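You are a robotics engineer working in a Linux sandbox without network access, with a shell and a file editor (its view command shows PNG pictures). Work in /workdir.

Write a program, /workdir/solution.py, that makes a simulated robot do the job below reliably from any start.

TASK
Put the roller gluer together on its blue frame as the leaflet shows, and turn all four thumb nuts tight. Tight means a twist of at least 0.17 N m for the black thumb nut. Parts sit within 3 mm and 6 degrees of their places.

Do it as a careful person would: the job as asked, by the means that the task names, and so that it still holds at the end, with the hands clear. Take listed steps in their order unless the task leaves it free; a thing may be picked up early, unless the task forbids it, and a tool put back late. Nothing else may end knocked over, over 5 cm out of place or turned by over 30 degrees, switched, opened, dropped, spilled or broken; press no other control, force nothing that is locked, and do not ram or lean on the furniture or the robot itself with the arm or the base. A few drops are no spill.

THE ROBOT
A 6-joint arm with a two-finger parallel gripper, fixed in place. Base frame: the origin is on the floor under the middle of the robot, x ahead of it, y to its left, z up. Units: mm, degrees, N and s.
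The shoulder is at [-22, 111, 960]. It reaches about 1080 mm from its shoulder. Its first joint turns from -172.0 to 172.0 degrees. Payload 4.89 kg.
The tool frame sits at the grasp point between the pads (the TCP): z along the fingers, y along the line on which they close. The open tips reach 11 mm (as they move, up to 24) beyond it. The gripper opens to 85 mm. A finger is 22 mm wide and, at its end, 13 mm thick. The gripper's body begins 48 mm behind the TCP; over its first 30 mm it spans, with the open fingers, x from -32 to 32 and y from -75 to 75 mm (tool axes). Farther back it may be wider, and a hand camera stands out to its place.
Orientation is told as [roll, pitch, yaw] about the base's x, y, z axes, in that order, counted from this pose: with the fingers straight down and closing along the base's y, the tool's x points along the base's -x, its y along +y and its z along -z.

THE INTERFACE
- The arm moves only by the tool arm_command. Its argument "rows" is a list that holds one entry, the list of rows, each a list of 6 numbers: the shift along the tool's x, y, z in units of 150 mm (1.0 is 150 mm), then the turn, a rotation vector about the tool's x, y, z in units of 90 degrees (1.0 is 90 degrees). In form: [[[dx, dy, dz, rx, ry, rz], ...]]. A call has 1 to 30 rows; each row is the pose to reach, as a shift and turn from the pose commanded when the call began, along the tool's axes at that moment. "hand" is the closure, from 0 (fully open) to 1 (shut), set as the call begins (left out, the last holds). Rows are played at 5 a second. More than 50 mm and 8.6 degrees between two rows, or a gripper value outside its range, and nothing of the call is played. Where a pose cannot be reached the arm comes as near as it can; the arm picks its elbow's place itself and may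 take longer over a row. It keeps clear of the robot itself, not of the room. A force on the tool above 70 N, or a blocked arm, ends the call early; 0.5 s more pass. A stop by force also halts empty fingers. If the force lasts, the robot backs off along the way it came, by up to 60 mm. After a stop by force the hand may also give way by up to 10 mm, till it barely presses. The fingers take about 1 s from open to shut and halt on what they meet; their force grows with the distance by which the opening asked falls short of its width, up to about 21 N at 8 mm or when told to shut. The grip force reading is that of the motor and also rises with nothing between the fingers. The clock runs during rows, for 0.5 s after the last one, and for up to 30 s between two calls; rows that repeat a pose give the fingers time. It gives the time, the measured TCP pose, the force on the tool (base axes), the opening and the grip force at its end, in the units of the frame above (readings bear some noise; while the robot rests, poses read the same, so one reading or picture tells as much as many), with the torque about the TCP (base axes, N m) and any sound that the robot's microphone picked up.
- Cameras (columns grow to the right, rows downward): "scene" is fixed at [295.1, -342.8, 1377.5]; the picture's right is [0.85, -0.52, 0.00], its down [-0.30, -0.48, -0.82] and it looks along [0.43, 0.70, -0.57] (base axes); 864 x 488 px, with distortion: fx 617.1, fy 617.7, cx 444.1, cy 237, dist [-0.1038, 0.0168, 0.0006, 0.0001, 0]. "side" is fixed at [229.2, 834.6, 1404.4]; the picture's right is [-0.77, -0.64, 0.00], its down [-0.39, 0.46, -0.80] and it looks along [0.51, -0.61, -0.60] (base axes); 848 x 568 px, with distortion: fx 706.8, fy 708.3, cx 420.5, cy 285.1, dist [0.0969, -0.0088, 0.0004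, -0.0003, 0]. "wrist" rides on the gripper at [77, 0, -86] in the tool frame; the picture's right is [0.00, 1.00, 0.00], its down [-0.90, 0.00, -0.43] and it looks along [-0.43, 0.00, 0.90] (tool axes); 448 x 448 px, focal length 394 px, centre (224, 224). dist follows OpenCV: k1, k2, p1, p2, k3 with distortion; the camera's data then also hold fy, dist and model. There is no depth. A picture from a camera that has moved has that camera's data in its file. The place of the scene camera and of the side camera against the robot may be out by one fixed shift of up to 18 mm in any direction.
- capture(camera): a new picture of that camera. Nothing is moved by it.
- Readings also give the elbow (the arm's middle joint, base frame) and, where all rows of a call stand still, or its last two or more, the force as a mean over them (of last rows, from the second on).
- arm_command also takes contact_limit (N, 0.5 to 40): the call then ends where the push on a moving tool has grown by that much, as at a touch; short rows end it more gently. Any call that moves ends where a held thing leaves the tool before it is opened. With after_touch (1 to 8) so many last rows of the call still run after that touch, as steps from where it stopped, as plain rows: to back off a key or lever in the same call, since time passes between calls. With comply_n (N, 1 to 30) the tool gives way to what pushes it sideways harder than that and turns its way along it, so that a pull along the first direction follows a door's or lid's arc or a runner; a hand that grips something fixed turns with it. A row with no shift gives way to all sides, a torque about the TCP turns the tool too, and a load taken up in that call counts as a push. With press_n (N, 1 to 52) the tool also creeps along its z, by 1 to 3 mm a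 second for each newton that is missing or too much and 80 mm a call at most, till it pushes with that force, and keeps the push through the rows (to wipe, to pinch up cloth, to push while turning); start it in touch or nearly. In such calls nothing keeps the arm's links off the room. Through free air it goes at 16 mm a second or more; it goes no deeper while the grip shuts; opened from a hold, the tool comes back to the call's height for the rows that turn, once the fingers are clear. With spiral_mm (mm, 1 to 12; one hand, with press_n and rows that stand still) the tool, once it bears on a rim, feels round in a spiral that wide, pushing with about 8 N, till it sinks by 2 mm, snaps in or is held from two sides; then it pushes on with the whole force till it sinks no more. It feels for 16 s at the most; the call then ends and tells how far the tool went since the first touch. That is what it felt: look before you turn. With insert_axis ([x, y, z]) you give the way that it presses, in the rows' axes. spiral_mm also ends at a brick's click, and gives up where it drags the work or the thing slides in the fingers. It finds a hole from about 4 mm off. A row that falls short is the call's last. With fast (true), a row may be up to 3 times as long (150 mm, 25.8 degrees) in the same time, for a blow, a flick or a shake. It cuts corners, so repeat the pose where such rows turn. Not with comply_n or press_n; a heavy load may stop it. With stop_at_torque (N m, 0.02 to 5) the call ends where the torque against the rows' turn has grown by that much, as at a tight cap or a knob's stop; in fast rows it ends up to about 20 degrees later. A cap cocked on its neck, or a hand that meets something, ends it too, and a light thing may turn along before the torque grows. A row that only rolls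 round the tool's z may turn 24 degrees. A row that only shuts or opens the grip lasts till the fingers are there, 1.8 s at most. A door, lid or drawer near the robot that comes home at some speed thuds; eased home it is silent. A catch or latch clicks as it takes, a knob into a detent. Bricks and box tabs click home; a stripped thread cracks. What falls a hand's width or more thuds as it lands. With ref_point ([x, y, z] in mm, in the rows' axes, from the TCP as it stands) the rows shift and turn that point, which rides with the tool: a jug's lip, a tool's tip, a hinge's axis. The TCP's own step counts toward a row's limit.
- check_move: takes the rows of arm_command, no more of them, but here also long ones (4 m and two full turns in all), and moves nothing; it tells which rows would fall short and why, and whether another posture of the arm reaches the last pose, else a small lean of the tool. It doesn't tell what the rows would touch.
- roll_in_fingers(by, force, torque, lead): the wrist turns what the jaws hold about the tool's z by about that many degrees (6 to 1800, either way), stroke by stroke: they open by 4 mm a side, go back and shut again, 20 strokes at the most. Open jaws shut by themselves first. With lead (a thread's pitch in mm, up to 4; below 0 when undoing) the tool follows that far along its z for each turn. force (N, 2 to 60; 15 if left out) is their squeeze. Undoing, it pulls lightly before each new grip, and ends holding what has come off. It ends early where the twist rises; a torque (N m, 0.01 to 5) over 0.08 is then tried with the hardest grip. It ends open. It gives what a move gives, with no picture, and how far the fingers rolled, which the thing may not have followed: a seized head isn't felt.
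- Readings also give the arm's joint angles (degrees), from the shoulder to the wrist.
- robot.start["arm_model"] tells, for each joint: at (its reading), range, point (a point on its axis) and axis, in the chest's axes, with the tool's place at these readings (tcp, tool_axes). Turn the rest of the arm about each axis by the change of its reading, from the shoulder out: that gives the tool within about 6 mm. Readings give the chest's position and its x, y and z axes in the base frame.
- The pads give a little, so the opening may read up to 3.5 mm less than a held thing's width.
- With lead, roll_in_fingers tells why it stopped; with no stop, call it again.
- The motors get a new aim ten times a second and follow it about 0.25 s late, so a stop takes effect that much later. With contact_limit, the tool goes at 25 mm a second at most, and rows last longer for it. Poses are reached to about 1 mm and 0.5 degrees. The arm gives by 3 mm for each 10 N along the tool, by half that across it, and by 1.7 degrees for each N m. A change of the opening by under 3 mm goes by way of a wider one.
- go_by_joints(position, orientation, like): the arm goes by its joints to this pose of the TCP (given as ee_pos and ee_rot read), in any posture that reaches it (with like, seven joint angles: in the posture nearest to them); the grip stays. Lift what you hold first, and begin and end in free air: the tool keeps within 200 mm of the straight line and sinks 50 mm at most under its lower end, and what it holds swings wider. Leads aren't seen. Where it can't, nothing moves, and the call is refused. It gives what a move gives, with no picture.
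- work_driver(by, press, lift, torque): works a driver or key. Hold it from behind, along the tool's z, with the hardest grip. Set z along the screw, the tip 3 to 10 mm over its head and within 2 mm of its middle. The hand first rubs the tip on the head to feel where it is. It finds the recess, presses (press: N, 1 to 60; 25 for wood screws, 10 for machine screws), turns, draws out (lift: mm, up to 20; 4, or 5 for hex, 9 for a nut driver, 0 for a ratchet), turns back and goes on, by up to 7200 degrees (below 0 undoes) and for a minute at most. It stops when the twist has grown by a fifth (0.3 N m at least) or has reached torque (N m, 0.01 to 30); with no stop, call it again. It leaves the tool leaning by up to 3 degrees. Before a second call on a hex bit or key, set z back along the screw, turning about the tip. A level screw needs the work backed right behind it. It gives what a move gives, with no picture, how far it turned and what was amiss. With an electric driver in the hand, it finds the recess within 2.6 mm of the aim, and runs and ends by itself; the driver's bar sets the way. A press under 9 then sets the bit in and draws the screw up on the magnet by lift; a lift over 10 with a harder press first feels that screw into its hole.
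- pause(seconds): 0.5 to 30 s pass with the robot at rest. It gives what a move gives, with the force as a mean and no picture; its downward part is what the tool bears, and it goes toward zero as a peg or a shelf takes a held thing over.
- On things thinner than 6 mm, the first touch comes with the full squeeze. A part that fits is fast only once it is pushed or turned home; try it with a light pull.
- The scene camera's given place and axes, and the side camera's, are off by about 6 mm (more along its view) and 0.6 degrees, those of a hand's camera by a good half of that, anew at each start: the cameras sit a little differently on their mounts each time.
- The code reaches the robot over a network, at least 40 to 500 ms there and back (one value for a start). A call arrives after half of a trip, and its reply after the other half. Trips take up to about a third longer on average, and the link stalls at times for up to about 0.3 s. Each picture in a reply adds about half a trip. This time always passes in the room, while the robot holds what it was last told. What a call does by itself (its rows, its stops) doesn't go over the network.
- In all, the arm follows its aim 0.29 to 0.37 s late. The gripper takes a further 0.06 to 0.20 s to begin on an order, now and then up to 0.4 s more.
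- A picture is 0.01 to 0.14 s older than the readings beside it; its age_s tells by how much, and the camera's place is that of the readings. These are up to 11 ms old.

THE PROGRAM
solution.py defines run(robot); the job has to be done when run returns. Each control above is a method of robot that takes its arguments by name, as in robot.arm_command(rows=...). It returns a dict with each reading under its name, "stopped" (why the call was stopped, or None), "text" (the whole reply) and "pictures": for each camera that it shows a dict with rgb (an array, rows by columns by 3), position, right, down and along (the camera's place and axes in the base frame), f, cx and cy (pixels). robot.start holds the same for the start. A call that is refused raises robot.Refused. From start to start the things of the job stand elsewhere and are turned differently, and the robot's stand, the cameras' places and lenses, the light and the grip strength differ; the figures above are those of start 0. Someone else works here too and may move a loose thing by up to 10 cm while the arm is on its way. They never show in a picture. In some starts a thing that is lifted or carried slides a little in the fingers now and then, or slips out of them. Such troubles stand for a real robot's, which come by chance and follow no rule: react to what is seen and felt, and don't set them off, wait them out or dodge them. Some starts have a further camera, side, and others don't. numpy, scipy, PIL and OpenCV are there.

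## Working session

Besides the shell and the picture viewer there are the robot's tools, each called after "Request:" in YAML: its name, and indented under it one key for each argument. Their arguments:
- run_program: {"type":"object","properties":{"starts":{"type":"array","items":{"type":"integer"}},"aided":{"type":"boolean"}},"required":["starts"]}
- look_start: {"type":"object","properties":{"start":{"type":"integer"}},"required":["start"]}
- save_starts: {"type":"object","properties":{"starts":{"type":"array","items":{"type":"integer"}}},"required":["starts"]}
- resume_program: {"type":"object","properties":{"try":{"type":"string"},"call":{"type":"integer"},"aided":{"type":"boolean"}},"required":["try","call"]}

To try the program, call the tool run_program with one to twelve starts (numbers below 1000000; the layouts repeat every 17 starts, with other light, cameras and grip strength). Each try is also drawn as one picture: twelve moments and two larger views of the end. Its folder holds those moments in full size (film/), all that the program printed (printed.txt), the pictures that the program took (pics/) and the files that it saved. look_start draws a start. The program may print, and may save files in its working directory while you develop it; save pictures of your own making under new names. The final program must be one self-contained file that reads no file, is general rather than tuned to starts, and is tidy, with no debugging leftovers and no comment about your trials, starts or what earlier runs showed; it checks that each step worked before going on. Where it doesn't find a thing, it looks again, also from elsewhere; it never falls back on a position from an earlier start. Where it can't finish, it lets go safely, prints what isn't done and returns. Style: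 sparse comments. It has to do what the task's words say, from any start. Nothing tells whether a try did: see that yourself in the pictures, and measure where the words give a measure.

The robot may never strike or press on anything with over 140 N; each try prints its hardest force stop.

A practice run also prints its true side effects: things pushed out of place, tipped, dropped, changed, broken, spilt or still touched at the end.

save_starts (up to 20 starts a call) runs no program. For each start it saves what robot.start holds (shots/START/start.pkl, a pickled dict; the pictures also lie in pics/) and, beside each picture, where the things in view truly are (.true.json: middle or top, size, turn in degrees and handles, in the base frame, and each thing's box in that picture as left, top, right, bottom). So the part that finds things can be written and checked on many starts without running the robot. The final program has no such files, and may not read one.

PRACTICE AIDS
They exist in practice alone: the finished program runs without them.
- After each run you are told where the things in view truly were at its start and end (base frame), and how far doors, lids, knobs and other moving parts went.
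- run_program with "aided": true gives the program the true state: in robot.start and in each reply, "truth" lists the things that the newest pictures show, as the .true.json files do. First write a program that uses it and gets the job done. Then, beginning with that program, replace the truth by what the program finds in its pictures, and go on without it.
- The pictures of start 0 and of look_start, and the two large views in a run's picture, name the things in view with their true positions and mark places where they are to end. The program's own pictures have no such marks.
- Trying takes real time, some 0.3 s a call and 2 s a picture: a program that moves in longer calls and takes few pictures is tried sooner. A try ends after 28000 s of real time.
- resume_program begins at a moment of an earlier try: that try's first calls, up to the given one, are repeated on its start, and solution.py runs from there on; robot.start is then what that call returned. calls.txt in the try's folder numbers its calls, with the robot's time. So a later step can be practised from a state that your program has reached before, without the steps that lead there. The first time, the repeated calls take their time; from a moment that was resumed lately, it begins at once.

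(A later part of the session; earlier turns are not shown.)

```bash
cd /workdir && ls && wc -l src/*.py
```

```text
__pycache__
ba0.py
blue0.py
build.py
cache
cal.pkl
dev.py
ed.py
exp1.py
exp2.py
exp3.py
exp4.py
fit2.py
fit3.py
fit4.py
fit5.py
fit6.py
fitdim.py
fits.pkl
framefit.pkl
framefit2.pkl
geo0.py
hook.py
labels.pkl
labels2.pkl
ld.py
lg.sh
lib0.py
pal.py
pal2.py
palette.txt
pics
runs
shots
sm.py
solution.py
src
start0
sv.py
sv2.py
t1.py
t10.py
t11.py
t12.py
t13.py
t14.py
t15.py
t16.py
t17.py
t18.py
t19.py
t2.py
t3.py
t4.py
t5.py
t6.py
t7.py
t8.py
t9.py
tools.py
vw.py
x.py
  215 src/a_geom.py
  161 src/b_model.py
  135 src/c_arm.py
  293 src/d_vision.py
  238 src/e_world.py
  210 src/f_plan.py
  510 src/g_job.py
 1762 total
```

```bash
cd /workdir && cat src/f_plan.py
```

```text
# ---------------------------------------------------------------- planning

# A grasp is the tool's pose in the part's axes: G as it comes, H once the jaws have pulled the part square.
Grasp = collections.namedtuple("Grasp", "cost G H width span")
Plan = collections.namedtuple("Plan", "cost G H width opening direct")
Seat = collections.namedtuple("Seat", "cost place above")
REGRASP, RELEASE, TALLEST_PART, SHOVE = 40, 4, 42, 40
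ARM_RADIUS = 54
UNDERSIDE = np.array([(x, y, -math.sqrt(ARM_RADIUS ** 2 - x * x - y * y))
                      for x in range(-48, 49, 8) for y in range(-48, 49, 8) if math.hypot(x, y) < ARM_RADIUS - 3])


def tilt(T):
    return np.degrees(np.arccos(np.clip(-T[..., 2, 2], -1, 1)))


def raised(T, by):
    return shifted(T, by * Z)


def square_grasps(middle, closing, width, half, pitch):
    """Grasps on one pair of faces, each with the patch that it touches; a broad hold near the middle is cheapest."""
    patch = np.stack(np.meshgrid(*(np.linspace(-h, h, 1 + int(2 * h)) for h in half)), -1).reshape(-1, 3)
    for degrees in range(0, 360, pitch):
        z = turn(closing, degrees) @ (-Z if closing is not Z else X)
        x = cross(closing, z)
        across, along = patch @ x, patch @ z
        for depth, aside in itertools.product((3, 5, 6.5, 8, 9.5, 11, 14, 18, 24), (0, -4, 4, -8, 8, -14, 14, -22, 22, -32, 32)):
            tip = along.min() + depth
            touch = (np.abs(across - aside) < 9.5) & (along < tip - 0.9)
            if not touch.any() or tip > along.max() + 14:
                continue
            bite, breadth = tip - along[touch].min(), max(np.ptp(across[touch]), np.ptp(along[touch]))
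            cost = 0.4 * abs(aside) + 0.1 * abs(depth - 12) + 0.2 * max(11 - bite, 0) ** 2 + 0.4 * max(9 - breadth, 0) ** 2
            G = pose(middle + aside * x + (tip - tip_reach(width)) * z, np.column_stack([x, closing, z]))
            if breadth > 3:
                yield Grasp(cost, G, G, width, width), patch[touch] + middle, degrees


def skewed(grasp, touched):
    """Ways to come at a grasp askew, for what is too far off to be taken squarely."""
    cost, H, _, width, _ = grasp
    hub = touched.mean(0)
    if width < 6:
        hub[2] = touched[:, 2].max()
        outward = H[:3, 1] * np.sign(H[:3, 1] @ hub)
        for a in (20, 25, 30, 35):
            R = turn(cross(Z, outward), a)
            G = shifted(pose(R=R) @ shifted(H, -hub), hub + 9 * R @ outward)
            yield Grasp(cost + 15 + a / 2, G, raised(H, -9 * math.tan(math.radians(a))), width, 21)
    elif width < 50 and -0.75 < H[2, 2] < -0.45:
        for a in (-30, -15, 15, 30):
            yield Grasp(cost + 15 + abs(a), shifted(flat(0, 0, 0, a) @ shifted(H, -hub), hub), H, width, width + 0.6 * abs(a))


@functools.lru_cache(None)
def grasps(kind):
    """All grasps on a kind of part, as columns."""
    found, flip = [], flat(0, 0, 0, 180)
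    spins = [np.eye(4)] if kind.spin is None else [pose(R=turn(kind.spin, a)) for a in range(-90, 90, 15)]
    for rank, (middle, closing, width, half) in enumerate(kind.grips):
        pitch = 360 if closing is kind.spin else 10 if kind.spin is X or width < 6 else 5
        for grasp, touched, degrees in square_grasps(middle, closing, width, half, pitch):
            options = [grasp] if width >= 6 else []
            if kind.spin is None and np.ptp(touched, axis=0).max() > 9 and (degrees % 15 == 0 if width >= 6 else grasp.G[2, 2] < -0.8):
                options += skewed(grasp, touched)
            found += [g._replace(cost=g.cost + 6 * min(rank, 2), G=S @ g.G @ F, H=S @ g.H @ F)
                      for g in options for S in spins for F in (np.eye(4), flip)]
    return Grasp(*(np.array(column) for column in zip(*found)))


@functools.lru_cache(None)
def equals(kind):
    """The turns that leave the part looking the same."""
    spins = [np.eye(3)] if kind.spin is None else [turn(kind.spin, a) for a in range(0, 360, 15)]
    return np.array([pose(R=S @ R) for R in kind.same for S in spins])


def stances(kind, G):
    """The ways to stand a part on the bench, and what each costs if it is held so; upright is cheapest."""
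    turns = np.array([rest @ half @ S[:3, :3] for rest in kind.rests for S in equals(kind)
                      for half in (np.eye(3), turn(Z, 180))[:1 + (abs(rest[2, 2]) < 0.9)]])
    wrong = np.array([min(angle(R[2], S[2, :3]) for S in equals(kind)) for R in turns])
    lean = np.degrees(np.arccos(np.clip(-G[..., :3, 2] @ turns[:, 2].T, -1, 1)))
    return turns, np.where(lean < 63, wrong + 0.3 * lean + 30 * np.abs(G[..., :3, 1] @ turns[:, 2].T), np.inf)


@functools.lru_cache(None)
def prospects(kind):
    """For each grasp, the tool's least lean over the part's place, and the cost of standing the part on the bench instead."""
    G = grasps(kind).H
    return tilt(equals(kind)[::1 if kind.spin is not Z else 24, None] @ G).min(0), stances(kind, G)[1].min(1)


def steepest(kind):
    return 8 if kind is NUT else 32


class Space:
    """Room for the arm among these things. Plans keep a margin that a hold, once taken, may use up."""

    def __init__(self, arm, bench, things, lenient=False):
        heights = bench.heights(things)
        self.arm, self.bench, self.give = arm, bench, 2.2 * lenient
        self.snug, self.easy = grown(heights, 1 if lenient else 2), grown(heights, 6)

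    def room(self):
        """For each coarse cell, how far the free bench reaches round it."""
        return COARSE * ndimage.distance_transform_edt(self.bench.bare & (self.easy[::COARSE, ::COARSE] == 0))

    def overlap(self, grid, T, points):
        p = apply(T, points)
        return (lookup(grid, p) - p[:, 2]).max()

    def arm_overlap(self, T):
        p = self.arm.bones(T)[:, None] + UNDERSIDE
        return (lookup(self.easy, p) - p[..., 2]).max()

    def cost(self, T, width, opening):
        """What it costs to hold something this wide at T and to open that far there; inf where there is no room."""
        hand = hand_shape(round(opening)).skin + (0, 0, tip_reach(width) - tip_reach(opening))
        if not self.arm.reaches(T) or self.overlap(self.snug, T, hand) > self.give - 1.2 or self.arm_overlap(T) > 2 * self.give:
            return np.inf
        tight = 4 * (self.overlap(self.easy, T, hand) > -1.2) + max(self.arm_overlap(T) + 15, 0) + max(30 - self.arm.slack(T), 0) / 4
        return tight + (self.arm.roll(T) / 110) ** 2

    def seat(self, step, G, width):
        """How best to put in a part that is held so: the part's pose, and how far above that it has to be let go."""
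        places = step.goal @ equals(step.kind)
        best, opening = None, min(width + RELEASE, 85)
        for lean, place in sorted(zip(tilt(places @ G), places), key=lambda item: item[0]):
            if lean > steepest(step.kind) + self.give or best and best.cost < 0.6 * lean:
                break
            T = place @ G
            above = max(self.overlap(self.snug, T, hand_shape(round(opening)).skin) + 2, 0) if step.slide else 0
            if above <= step.slide + self.give and self.arm.slack(raised(T, step.entry + HOVER)) > 3:
                cost = 0.6 * lean + 0.2 * above + self.cost(raised(T, above), width, opening)
                if cost < (best.cost if best else np.inf):
                    best = Seat(cost, place, above)
        return best

    def pick(self, thing, step=None, site=None):
        """The best way to take hold of a thing, for this step at this site, or else just to move it."""
        kind = thing.kind
        flaws, G, H, widths, spans = grasps(kind)
        lean, stand = prospects(kind)
        tools = thing.T @ G
        costs = flaws + 0.25 * tilt(tools) + 20 * np.abs(tools[:, 2, 1])
        for T in thing.shunned:
            alike = (np.abs(tools[:, :3, 1] @ T[:3, 1]) > 0.95) & (tools[:, :3, 2] @ T[:3, 2] > 0.97)
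            costs = costs + 20 * alike * np.exp(-(((tools - T)[:, :3, 3] / (25, 25, 6)) ** 2).sum(1))
        aside = stand + REGRASP * bool(step)
        direct = (lean < steepest(kind)) & bool(step)
        least = costs + np.where(direct, np.minimum(0.6 * lean + 2 * flaws, aside), aside)
        free = (tilt(tools) < 63) & np.isfinite(least)
        for x, y in itertools.product((-11, 11), (-1, 1)):
            tips = np.column_stack(np.broadcast_arrays(x, y * (spans / 2 + 7), tip_reach(spans), 1))
            p = np.einsum("nij,nj->ni", tools, tips)
            free &= lookup(self.snug, p) < p[:, 2] - 1
        best = None
        for i in sorted(np.flatnonzero(free), key=least.item):
            bound = best.cost - 1 if best else np.inf
            if least[i] >= bound:
                break
            openings = np.minimum(spans[i] + np.array([13, 7]), 85)
            room, opening = min((self.cost(tools[i], spans[i], w) + 3 * k, w) for k, w in enumerate(openings))
            if least[i] + room < bound:
                seat = direct[i] and site.seat(step, H[i], widths[i])
                cost = costs[i] + room + min(seat.cost + 2 * flaws[i] if seat else np.inf, aside[i])
                if cost < bound:
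                    best = Plan(cost, G[i], H[i], widths[i], opening, cost < costs[i] + room + aside[i])
        return best

    def shove(self, thing, without):
        """How the shut fingers can push a cornered part into the open: their pose behind it, and the way to go."""
        hand, body, middle = hand_shape(1).skin, apply(thing.T, thing.shape.skin), thing.T[:3, 3]
        room, options = without.room(), []
        turns = [turn(Z, a) @ turn(Y, lean) @ turn(Z, roll) @ DOWN
                 for a in range(0, 360, 30) for lean in (15, 30, 45) for roll in range(0, 180, 30)]
        for way in (turn(Z, bearing) @ X for bearing in range(0, 360, 15)):
            clear = lookup(room, middle + SHOVE * way, COARSE)
            path = body + np.arange(5, SHOVE + 6, 5)[:, None, None] * way
            if clear < 8 or (lookup(without.snug, path) > path[..., 2] + 1.5).mean(1).max() > 0.05:
                continue
            for R, back in itertools.product(turns, (3, 7)):
                points = hand @ R.T
                tip = points[points[:, 2] < points[:, 2].min() + 1].mean(0)
                T = pose(middle + (((body - middle) @ way).min() - back) * way - tip, R)
                T = raised(T, self.overlap(self.snug, T, hand) + 1.2)
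                bite = body[:, 2].max() - T[2, 3] - tip[2]
                if bite > 2.5:
                    options.append((2 * min(bite, 7) + 0.3 * min(clear, 30) - tilt(T) / 15, T, way))
        for _, T, way in sorted(options, key=lambda option: -option[0]):
            for pushing in (T, T @ flat(0, 0, 0, 180)):
                if all(without.cost(shifted(pushing, d * way + 0.1 * Z), 1, 1) < np.inf for d in range(0, SHOVE + 11, 5)):
                    return pushing, way
        return None

    def route(self, A, B, points):
        """The way from A to B as three stretches: straight up, across over what stands between, and straight down."""
        roomy = np.maximum(grown(self.easy, 6), TALLEST_PART)
        across = [A] + self.arm.line(A, B, 12)
        z = [T[2, 3] + max(self.overlap(roomy, T, points) + 10, self.arm_overlap(T), 0) for T in across]
        z = ndimage.maximum_filter1d(z, 3, mode="nearest") if len(z) > 3 else np.full(len(z), max(z))
        z = np.minimum(np.maximum.accumulate(z), np.maximum.accumulate(z[::-1])[::-1])
        across = [raised(T, height - T[2, 3]) for T, height in zip(across, z)]
        stretches = self.arm.line(A, across[0], 10), across, self.arm.line(across[-1], B, 10)
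        return [[self.arm.within_reach(T) for T in stretch] for stretch in stretches]
```

```bash
cd /workdir && cat src/g_job.py
```

```text
# ---------------------------------------------------------------- the job

SURVEY = ((200, -30), (200, 170), (0, 190), (-210, 190), (-210, -30))


class Unfinished(Exception):
    pass


class Upset(Exception):
    """A move ended early, or what was held is gone."""


def seated(step, T, within=2.2):
    shift, swing = min((gap(T, place) for place in step.goal @ equals(step.kind)), key=lambda g: g[1])
    if step.kind.spin is not None:
        swing = min(angle(T[:3, :3] @ step.kind.spin, S[:3, :3] @ step.kind.spin) for S in equals(step.kind))
    return shift < within and swing < 5.5


class Job:
    def __init__(self, robot):
        self.robot, self.arm, self.bench = robot, Arm(robot), Bench()
        self.held, self.hold, self.grip_width, self.done = None, None, 0, []

    # -- moving and looking

    def space(self, *without):
        return Space(self.arm, self.bench, self.bench.others(self.held, *without), lenient=bool(self.held))

    def site(self, *added):
        return Space(self.arm, self.bench, self.bench.others(*self.bench.loose()) + list(added))

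    def check(self, went_through=True):
        if not went_through or self.held and self.arm.width < self.grip_width - 2.5:
            raise Upset

    def travel(self, T, opening=None):
        """Goes to T over whatever stands between; the slow last stretch lets the arm settle there."""
        arm, near = self.arm, self.arm.within_reach(raised(T, 14))
        points = [hand_shape(round(width)).skin for width in {arm.width, opening or arm.width}]
        points += [apply(self.hold, self.held.shape.skin)] if self.held else []
        up, across, down = self.space().route(arm.tool, near, np.vstack(points))
        if gap(arm.tool, up[-1])[0] > 3:
            self.check(arm.play(arm.rows(up, 20)))
        hand = {} if opening is None else {"hand": closure(opening)}
        self.check(arm.play(arm.rows(across + down, 30 if self.held else 42) + arm.line(near, T, 3) + [T], **hand))

    def look(self):
        view = self.arm.look()
        if not self.held:
            self.bench.chart(view)
        return view

    def viewpoint(self, target, distance, roll=0, lean=-18):
        """A pose from which the hand's camera looks at the target, leaning outward as far as the reach asks."""
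        arm, target = self.arm, np.array(target, float)
        side = cross(unit((target - arm.shoulder) * (1, 1, 0)), Z)
        for outward in range(0, 64, 4):
            T = arm.rolled(raised(pose(target), 200)[:3, 3], -Z, roll) @ pose(R=turn(Y, -lean))
            T = pose(target, turn(side, outward) @ T[:3, :3])
            camera = T @ arm.mount
            T = shifted(T, target - distance * camera[:3, 2] - camera[:3, 3])
            if arm.reaches(T, 12):
                break
        return arm.within_reach(T)

    def view_of(self, target, distance, roll=0, lean=-18):
        T = self.viewpoint(target, distance, roll, lean)
        space = self.space()
        self.travel(raised(T, max(space.overlap(space.easy, T, hand_shape(85).skin) + 15, space.arm_overlap(T) + 15, 0)), 85)
        return self.look()

    def second_view(self, thing, first):
        """A view of the thing from a side that tells its depth in the first."""
        p, points, others = thing.T[:3, 3], apply(thing.T, thing.shape.skin[::5]), self.bench.others(thing)

        def merit(option):
            T = self.viewpoint(p, 230, *option)
            parallax = angle((T @ self.arm.mount)[:3, 3] - p, first.eye - p)
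            return self.arm.would_show(T, points, others) + min(parallax, 22) / 40 - gap(T, self.arm.tool)[1] / 1000

        return self.view_of(p, 230, *max(itertools.product((0, 90, -90, 160), (-20, 5)), key=merit))

    # -- finding the frame and the parts

    def frame_guesses(self, view):
        found = []
        for _, p in sorted(blobs(view, "blue", 75, 30), key=lambda blob: -blob[0])[:4]:
            if 300 < norm((p - self.arm.shoulder)[:2]) < 1000:
                found += scan(FRAME, view, [flat(p[0], p[1], 0, yaw) @ flat(0, 25, 0) for yaw in range(0, 360, 15)], 24)[:1]
        return sorted(found, key=lambda guess: -guess[0])

    def find_frame(self):
        arm, pictures = self.arm, self.robot.start["pictures"]
        guesses = [guess for camera in ("scene", "side") if camera in pictures
                   for guess in self.frame_guesses(View(pictures[camera], arm.origin))]
        places = [apply(T, (0, -30, 30)) for score, T in sorted(guesses, key=lambda guess: -guess[0])[:3] if score > 0.2]
        places += [arm.shoulder * (1, 1, 0) + turn(Z, bearing) @ (650, 0, 30) for bearing in (0, 25, -25, 50, -50, 75, -75)]
        for place in places:
            self.check(arm.move(self.viewpoint(place, 360, lean=-15), 40, rest=2))
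            view = arm.look()
            for score, F in self.frame_guesses(view)[:1]:
                if score > 0.4 and (views := self.measure_frame(F, view)):
                    return views
        raise Unfinished("the blue frame was not found")

    def measure_frame(self, F, first):
        """Looks at the frame from all sides, corrects the camera's mount, and makes the frame's axes the working axes."""
        arm, views = self.arm, [first]
        for roll, lean, distance in ((0, 5, 250), (95, 10, 270), (160, -15, 300), (-95, 10, 270)):
            self.check(arm.move(self.viewpoint(apply(F, (0, -25, 55)), distance, roll, lean), 40, rest=2))
            views.append(arm.look())
        F = search(FRAME, F, views, leeway((5, 5, 3), (0, 0, 4)))[0]
        F, support = calibrate(arm.mount, F, views, (8, 6, 4, 3, 2))
        if support < 0.55:
            arm.mount[:] = GIVEN_MOUNT
            return None
        for x, y in SURVEY:
            self.check(arm.move(self.viewpoint(apply(F, (x, y, 0)), 370), 40, rest=2))
            views.append(arm.look())
        F = calibrate(arm.mount, F, views, (4, 3, 2, 2, 1.5, 1.5))[0]
        arm.rebase(F)
        for view in views:
            view.tool = inv(F) @ view.tool
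        return views

    def survey(self):
        bench, views = self.bench, self.find_frame()
        bench.find_cradle(views)
        bench.stock(views)
        for view in views:
            bench.chart(view)
        for x, y in ((0, -40), *SURVEY):
            bench.stock(views)
            if not bench.missing():
                break
            views = views[-9:] + [self.view_of((x, y, 0), 340, 90)]
        bench.foreign = bench.unknown() > 0

    def review(self, view, *known):
        """Forgets the loose parts that are no longer where the view should show them."""
        for thing in self.bench.loose():
            if thing not in (self.held, *known):
                stencil = Stencil(view, thing.shape, thing.T, self.bench.others(thing))
                if stencil.share > 0.7 and stencil.score(thing.T[None])[0] < 0.3 and not self.bench.follow(thing, [view]):
                    self.bench.lose(thing)

    def confirm(self, thing, first):
        """Keeps a part that one view has shown only if another shows it too."""
        second = self.second_view(thing, first)
        if not (self.bench.follow(thing, [first, second], free=True) and self.bench.follow(thing, [second], free=True)):
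            self.bench.things.remove(thing)

    def seek(self, step):
        """Looks again where something was amiss, and then all over the bench for what was lost or is needed now."""
        bench, views = self.bench, []
        doubtful = [(*thing.T[:2, 3], 0) for thing in bench.doubtful]
        places = doubtful + [(0, -40, 40)] + [(x, y, 0) for x, y in SURVEY]
        for n, (roll, place) in enumerate(itertools.product((0, 90, -90), places)):
            wanted = {thing.kind for thing in bench.doubtful} | (set() if bench.loose(step.kind) else {step.kind})
            if n >= len(doubtful) and not wanted & {*bench.missing()}:
                break
            views = views[-3:] + [self.view_of(place, 340, roll)]
            self.review(views[-1])
            bench.stock(views)
            known = list(bench.things)
            bench.find_in_place(step, views[-1])
            bench.stock(views, wanted)
            for thing in bench.others(*known):
                self.confirm(thing, views[-1])
        bench.doubtful = []

    # -- taking and laying down

    def take(self, thing, plan, *purpose):
        """Picks the thing up; returns the plan by which it is held, or None."""
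        arm, bench = self.arm, self.bench
        for _ in range(4):
            above = arm.within_reach(raised(thing.T @ plan.G, 70))
            self.travel(above, plan.opening)
            count, view = len(bench.things), self.look()
            if not bench.follow(thing, [view]):
                bench.lose(thing)
            self.review(view, thing)
            if len(bench.things) < count:
                return None
            T = thing.T @ plan.G
            if self.space().cost(T, plan.width, plan.opening) == np.inf:
                plan = self.space().pick(thing, *purpose)
                if not plan:
                    return None
            elif max(gap(above, arm.within_reach(raised(T, 70)))) < 3:
                break
        T = thing.T @ plan.G
        arrived = self.close_in(T)
        if arrived:
            arm.grip(0)
        if not arrived or not 0.85 * plan.width - 4 < arm.width < plan.width + 3:
            thing.shunned.append(T)
            bench.doubtful.append(thing)
            if arrived:
                arm.grip(plan.opening)
            return None
        hold = inv(arm.tool) @ T @ inv(plan.H)
        self.held, self.grip_width, thing.shunned = thing, arm.width, []
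        self.hold = shifted(hold, (inv(plan.H) - hold)[1, 3] * Y)
        return plan

    def close_in(self, T):
        """Lowers the open hand to T; False if it touches something or does not get there."""
        arm = self.arm
        rows = arm.rows([arm.within_reach(raised(T, height)) for height in (55, 30)] + [raised(T, 9)], 8)
        for _ in range(3):
            if not arm.play(rows + arm.line(rows[-1] if rows else arm.tool, T, 3) + [T], contact_limit=6):
                return False
            if not 1.6 < gap(arm.tool, T)[0] < 4.5:
                break
            rows = []
        return gap(arm.tool, T)[0] < 2.5

    def release(self, opening):
        thing, self.held = self.held, None
        thing.T = levelled(thing.kind, self.arm.tool @ self.hold)
        self.arm.grip(opening)
        return thing

    def parking(self):
        """A pose on the bare bench for the held part, from which it can be taken again with ease."""
        arm, bench, kind, G = self.arm, self.bench, self.held.kind, inv(self.hold)
        space = Space(arm, bench, bench.others(self.held) + [Thing(step.kind.shape, step.goal) for step in STEPS], lenient=True)
        room = space.room()
        far = np.maximum(np.linalg.norm((bench.cells - arm.shoulder)[..., :2], axis=2) - 850, 0)
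        merit = np.minimum(room, kind.radius + 35) - 0.3 * far - 0.02 * np.linalg.norm(bench.cells - arm.tool[:3, 3], axis=2)
        turns, costs = stances(kind, G)
        R, opening, options = turns[costs.argmin()], min(self.grip_width + 12, 85), []
        for _ in range(30):
            i = np.unravel_index(merit.argmax(), merit.shape)
            for yaw in range(0, 360, 20):
                T = kind.resting(turn(Z, yaw) @ R, *bench.cells[i][:2])
                clear = lookup(room, apply(T, kind.shape.skin), COARSE).min()
                if clear > 0:
                    options.append((space.cost(T @ G, self.grip_width, opening) - 0.3 * min(clear, 25) - 0.2 * merit[i], T))
            merit[np.linalg.norm(bench.cells - bench.cells[i], axis=2) < 25] = -1e3
        best = None
        for cost, T in sorted((option for option in options if option[0] < np.inf), key=lambda option: option[0])[:6]:
            again = space.pick(Thing(kind.shape, levelled(kind, T), kind), next(step for step in STEPS if step.kind is kind), self.site())
            if again and (best is None or cost + again.cost < best[0]):
                best = cost + again.cost, T
        if best is None:
            raise Unfinished(f"no room to lay down the {kind.name}")
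        return best[1]

    def touch_down(self, depth):
        T = self.parking() @ inv(self.hold)
        self.travel(raised(T, 15))
        self.arm.move(raised(T, -depth), 2, contact_limit=3)
        self.check()

    def lay_down(self):
        self.touch_down(8)
        thing = self.release(self.grip_width + 12)
        thing.T = rested(thing.kind, thing.T)

    def set_aside(self, thing, seen=()):
        plan = self.space().pick(thing)
        if not plan:
            self.uncover(thing, seen)
        elif self.take(thing, plan):
            self.lay_down()

    def shove(self, thing, start, way):
        self.travel(raised(start, 12), 1)
        self.bench.lose(thing)
        if self.arm.move(start, 3, contact_limit=6):
            self.arm.move(shifted(start, (SHOVE + 5) * way), 5, contact_limit=8)
        self.arm.move(raised(self.arm.tool, 20), 10)

    def uncover(self, thing, seen=()):
        """Pushes a part out of its corner, or moves away one of the neighbours that keep the hand from it."""
        if not self.site().pick(thing) and (push := self.space().shove(thing, self.space(thing))):
            return self.shove(thing, *push)
        near = [other for other in self.bench.loose() if other not in (thing, *seen) and apart(thing, other) < 60]
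        near.sort(key=lambda other: (not self.space(other).pick(thing), apart(thing, other)))
        if not near:
            raise Unfinished(f"the {thing.kind.name} cannot be gripped")
        self.set_aside(near[0], (thing, *seen))

    def in_the_way(self, step, thing, plan):
        """A loose part that would hinder this step, or be hard to get at after it."""
        site = self.site()
        seat, after = site.seat(step, plan.H, plan.width), self.site(Thing(step.kind.shape, step.goal))
        points = apply(step.goal, step.kind.shape.skin)
        if seat:
            points = np.vstack([points, apply(raised(seat.place, seat.above) @ plan.H, hand_shape(round(plan.width + RELEASE)).skin)])
        for other in self.bench.loose():
            if other is not thing and norm((other.T - step.goal)[:2, 3]) < 190:
                if (lookup(grown(self.bench.heights([other], False), 4), points) - points[:, 2]).max() > -3:
                    return other
                later = after.pick(other)
                if not later or later.cost > 15 and (now := site.pick(other)) and later.cost > now.cost + 10:
                    return other
        return None

    def fetch(self, step):
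        if self.bench.doubtful or not self.bench.loose(step.kind):
            self.seek(step)
        if not self.bench.loose(step.kind):
            raise Unfinished(f"no {step.kind.name} was found")
        for thing in self.bench.loose(step.kind):
            if self.accept(step, thing):
                return None
            if step.kind is NUT and seated(step, shifted(thing.T, -2.5 * Z), 4.5):
                return self.tighten(step, thing)
        space, site = self.space(), self.site()
        plans = [(space.pick(thing, step, site), thing) for thing in self.bench.loose(step.kind) if not self.bench.pinned(thing)]
        plans = [(plan, thing) for plan, thing in plans if plan]
        if not plans:
            return self.uncover(self.bench.loose(step.kind)[0])
        plan, thing = min(plans, key=lambda option: option[0].cost)
        if other := self.in_the_way(step, thing, plan):
            return self.set_aside(other)
        plan = self.take(thing, plan, step, site)
        if plan and not plan.direct:
            self.lay_down()

    # -- putting parts in

    def sight_held(self, view):
        """Measures how the part lies between the fingers, assuming no more slip than the picture calls for."""
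        kind, axes = self.held.kind, view.tool[:3, :3]
        T, others = view.tool @ self.hold, self.bench.others(self.held)
        seen = Sighting(kind, T, [view], leeway((2, 0.3, 2), (0.3, 2, 0.3), axes), others)
        if not seen.sound or seen.merit < 1.85:
            spread = leeway((5, 0.3, 5), (0.3, 10, 0.3), axes)
            rival = Sighting(kind, search(kind.shape, T, [view], spread, others, 4)[0], [view], spread, others)
            seen = max(seen, rival, key=lambda s: s.merit)
        if not seen.plausible:
            return False
        if math.radians(gap(seen.T, T)[1]) * kind.shape.radius < 1.4:
            seen = Sighting(kind, pose(seen.T[:3, 3], T[:3, :3]), [view], leeway((2, 0.5, 2), 0, axes), others)
            still = Sighting(kind, T, [view], leeway((1, 1, 0), 0), others)
            if gap(still.T, T)[0] < 1 and still.edges + still.colour > seen.edges + seen.colour - 0.16:
                seen = still
        self.hold = inv(view.tool) @ seen.T
        return True

    def insert(self, step):
        arm, shift, failures = self.arm, None, 0
        for _ in range(7):
            seat = self.space().seat(step, inv(self.hold), self.grip_width + 1)
            if not seat or failures > 2:
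                break
            hover = raised(seat.place, step.entry + HOVER) @ inv(self.hold)
            if shift is not None and max(gap(hover, arm.tool)) < 4:
                if self.lower(step, shifted(seat.place, shift), seat.above):
                    return self.let_go(step, seat)
                failures += 1
            self.travel(hover)
            view = self.look()
            F = refine(FRAME, np.eye(4), [view], leeway((0.5, 0.5, 0), 0), self.bench.things[1:], (2, 1.5))[0]
            shift = np.clip(F[:3, 3], -1, 1) if self.sight_held(view) else None
        self.lay_down()

    def lower(self, step, place, above):
        """Lowers the part from just over the frame until it is home, feeling for the way in where it catches."""
        arm, T = self.arm, place @ inv(self.hold)
        outward = X if place[0, 3] > 0 else -X

        def height():
            return (arm.tool - T)[2, 3]

        def descend(start, limit, drift=0.0):
            end = shifted(start, ((T - start)[2, 3] + (above or -2.5)) * Z + drift * outward)
            arm.play([start] * 2 + arm.line(start, end, 5), contact_limit=limit)
            self.check()
            return height() < above + 2.2

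        # Bearings are kept outward in their guides, clear of the rollers' shoulders.
        drift = 0.7 * (step.kind in (LOWER, MIDDLE, TOP))
        if descend(raised(T, step.entry + HOVER / 2), 5, drift) and step.kind is not NUT:
            return True
        if step.kind is NUT:
            return self.start_thread(step)
        if height() > step.entry - 2.5:
            arm.feel(5, 2.5)
            self.check()
            if height() > step.entry - 1.5:
                return False
            if descend(arm.tool, 7, drift):
                return True
        line = arm.tool
        for size, way in itertools.product((1.1, 2.0), (outward, -outward, Y, -Y)):
            if descend(shifted(line, size * way + ((arm.tool - line)[2, 3] + 1.5) * Z), 8):
                return True
        return height() < above + 3.2

    def start_thread(self, step):
        """Turns the held nut onto its stud; True if it then resists a light pull."""
        arm = self.arm
        arm.play([arm.tool] * 2, press_n=4)
        tool, room = inv(step.goal) @ arm.tool, np.clip(160 - arm.roll(arm.tool), 16, 180)
        arm.play([step.goal @ flat(0, 0, 0, -degrees) @ tool for degrees in np.arange(8, room, 8)], press_n=4)
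        self.check()
        before = arm.tool
        arm.move(raised(before, 5), 2.5, contact_limit=6)
        self.check()
        return (arm.tool - before)[2, 3] < 2.5

    def let_go(self, step, seat):
        thing = self.release(self.grip_width + 1 + RELEASE)
        thing.T = seat.place
        if step.kind is NUT:
            thing.T = raised(seat.place, step.entry)
            return self.tighten(step, thing)
        return self.inspect(step, thing)

    def tighten(self, step, nut):
        arm = self.arm
        self.travel(arm.rolled(apply(step.goal, (0, 0, (nut.T - step.goal)[2, 3] + 21)), -Z, 0), 36)
        nut.T, nut.tight = step.goal, any(arm.twist(1200) and arm.twist(90) for _ in range(4))
        if self.inspect(step, nut) and not nut.fitted:
            raise Unfinished("a thumb nut does not screw down tight")

    def inspect(self, step, thing):
        """Looks whether the part has stayed in its place; False if it is nowhere near."""
        arm, others = self.arm, self.bench.others(thing)
        points, space = apply(thing.T, thing.shape.skin[::5]), self.space()
        options = [arm.within_reach(shifted(arm.tool, 65 * Z + arm.tool[:3, :2] @ (x, y))) for x in (0, -30) for y in (0, 50, -50)]
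        options = [raised(T, max(space.overlap(space.easy, T, hand_shape(60).skin) + 12, 0)) for T in options]
        self.travel(min(options, key=lambda T: gap(T, arm.tool)[0] / 400 - arm.would_show(T, points, others)), max(arm.width, 60))
        views, expected = [self.look()], thing.T
        if self.bench.follow(thing, views, free=True):
            ray = unit(thing.T[:3, 3] - views[0].eye)
            thing.T = shifted(thing.T, ray * np.clip((step.goal - thing.T)[:3, 3] @ ray, -2, 2))
            if self.accept(step, thing):
                return True
        views, thing.T = views + [self.second_view(thing, views[0])], expected
        if not self.bench.follow(thing, views, free=True):
            self.bench.lose(thing)
            return False
        self.accept(step, thing)
        return True

    def accept(self, step, thing):
        if seated(step, thing.T) and (thing.tight or step.kind is not NUT):
            thing.T, thing.fitted = step.goal, True
            self.done.append(step)
        return thing.fitted

    # -- the whole

    def recover(self):
        """After an upset: notes the loss of the held part, and puts it down on bare bench if the fingers caught it askew."""
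        arm, thing = self.arm, self.held
        arm.note(self.robot.pause(seconds=1))
        if thing and arm.width < 0.7:
            thing.T, self.held = arm.tool @ self.hold, None
            self.bench.lose(thing)
        elif thing and abs(arm.width - self.grip_width) > 2.5:
            opening = max(self.grip_width, arm.width) + 12
            self.grip_width, self.hold = arm.width, shifted(self.hold, thing.shape.radius * Z)
            self.touch_down(thing.shape.radius)
            self.bench.lose(self.release(opening))
        arm.move(arm.within_reach(raised(arm.tool, 25)), 8)

    def work(self):
        upset = False
        for number, step in enumerate(STEPS):
            for _ in range(30):
                if len(self.done) > number:
                    break
                try:
                    if upset:
                        self.recover()
                    elif self.held:
                        self.insert(step)
                    else:
                        self.fetch(step)
                    upset = False
                except (Upset, self.robot.Refused):
                    upset = True
            if len(self.done) <= number:
                raise Unfinished(f"the {step.kind.name} would not go in")

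    def withdraw(self):
        """Puts down whatever is still held, and takes the hand up and clear."""
        arm, troubles = self.arm, (Unfinished, Upset, self.robot.Refused)
        with contextlib.suppress(*troubles):
            if self.held:
                self.lay_down()
        with contextlib.suppress(*troubles):
            if self.held:
                arm.move(raised(arm.tool, -200), 5, contact_limit=3)
                self.release(self.grip_width + 12)
            arm.move(arm.within_reach(raised(arm.tool, max(260 - arm.tool[2, 3], 0))), 20)


def run(robot):
    job = Job(robot)
    try:
        job.survey()
        job.work()
        print("The gluer is together, and its four thumb nuts are tight.")
    except (Unfinished, Upset, robot.Refused) as why:
        print(f"Stopped: {str(why) or 'a move ended early'}.")
        print("Not fitted:", ", ".join(step.kind.name for step in STEPS[len(job.done):]))
    job.withdraw()
```

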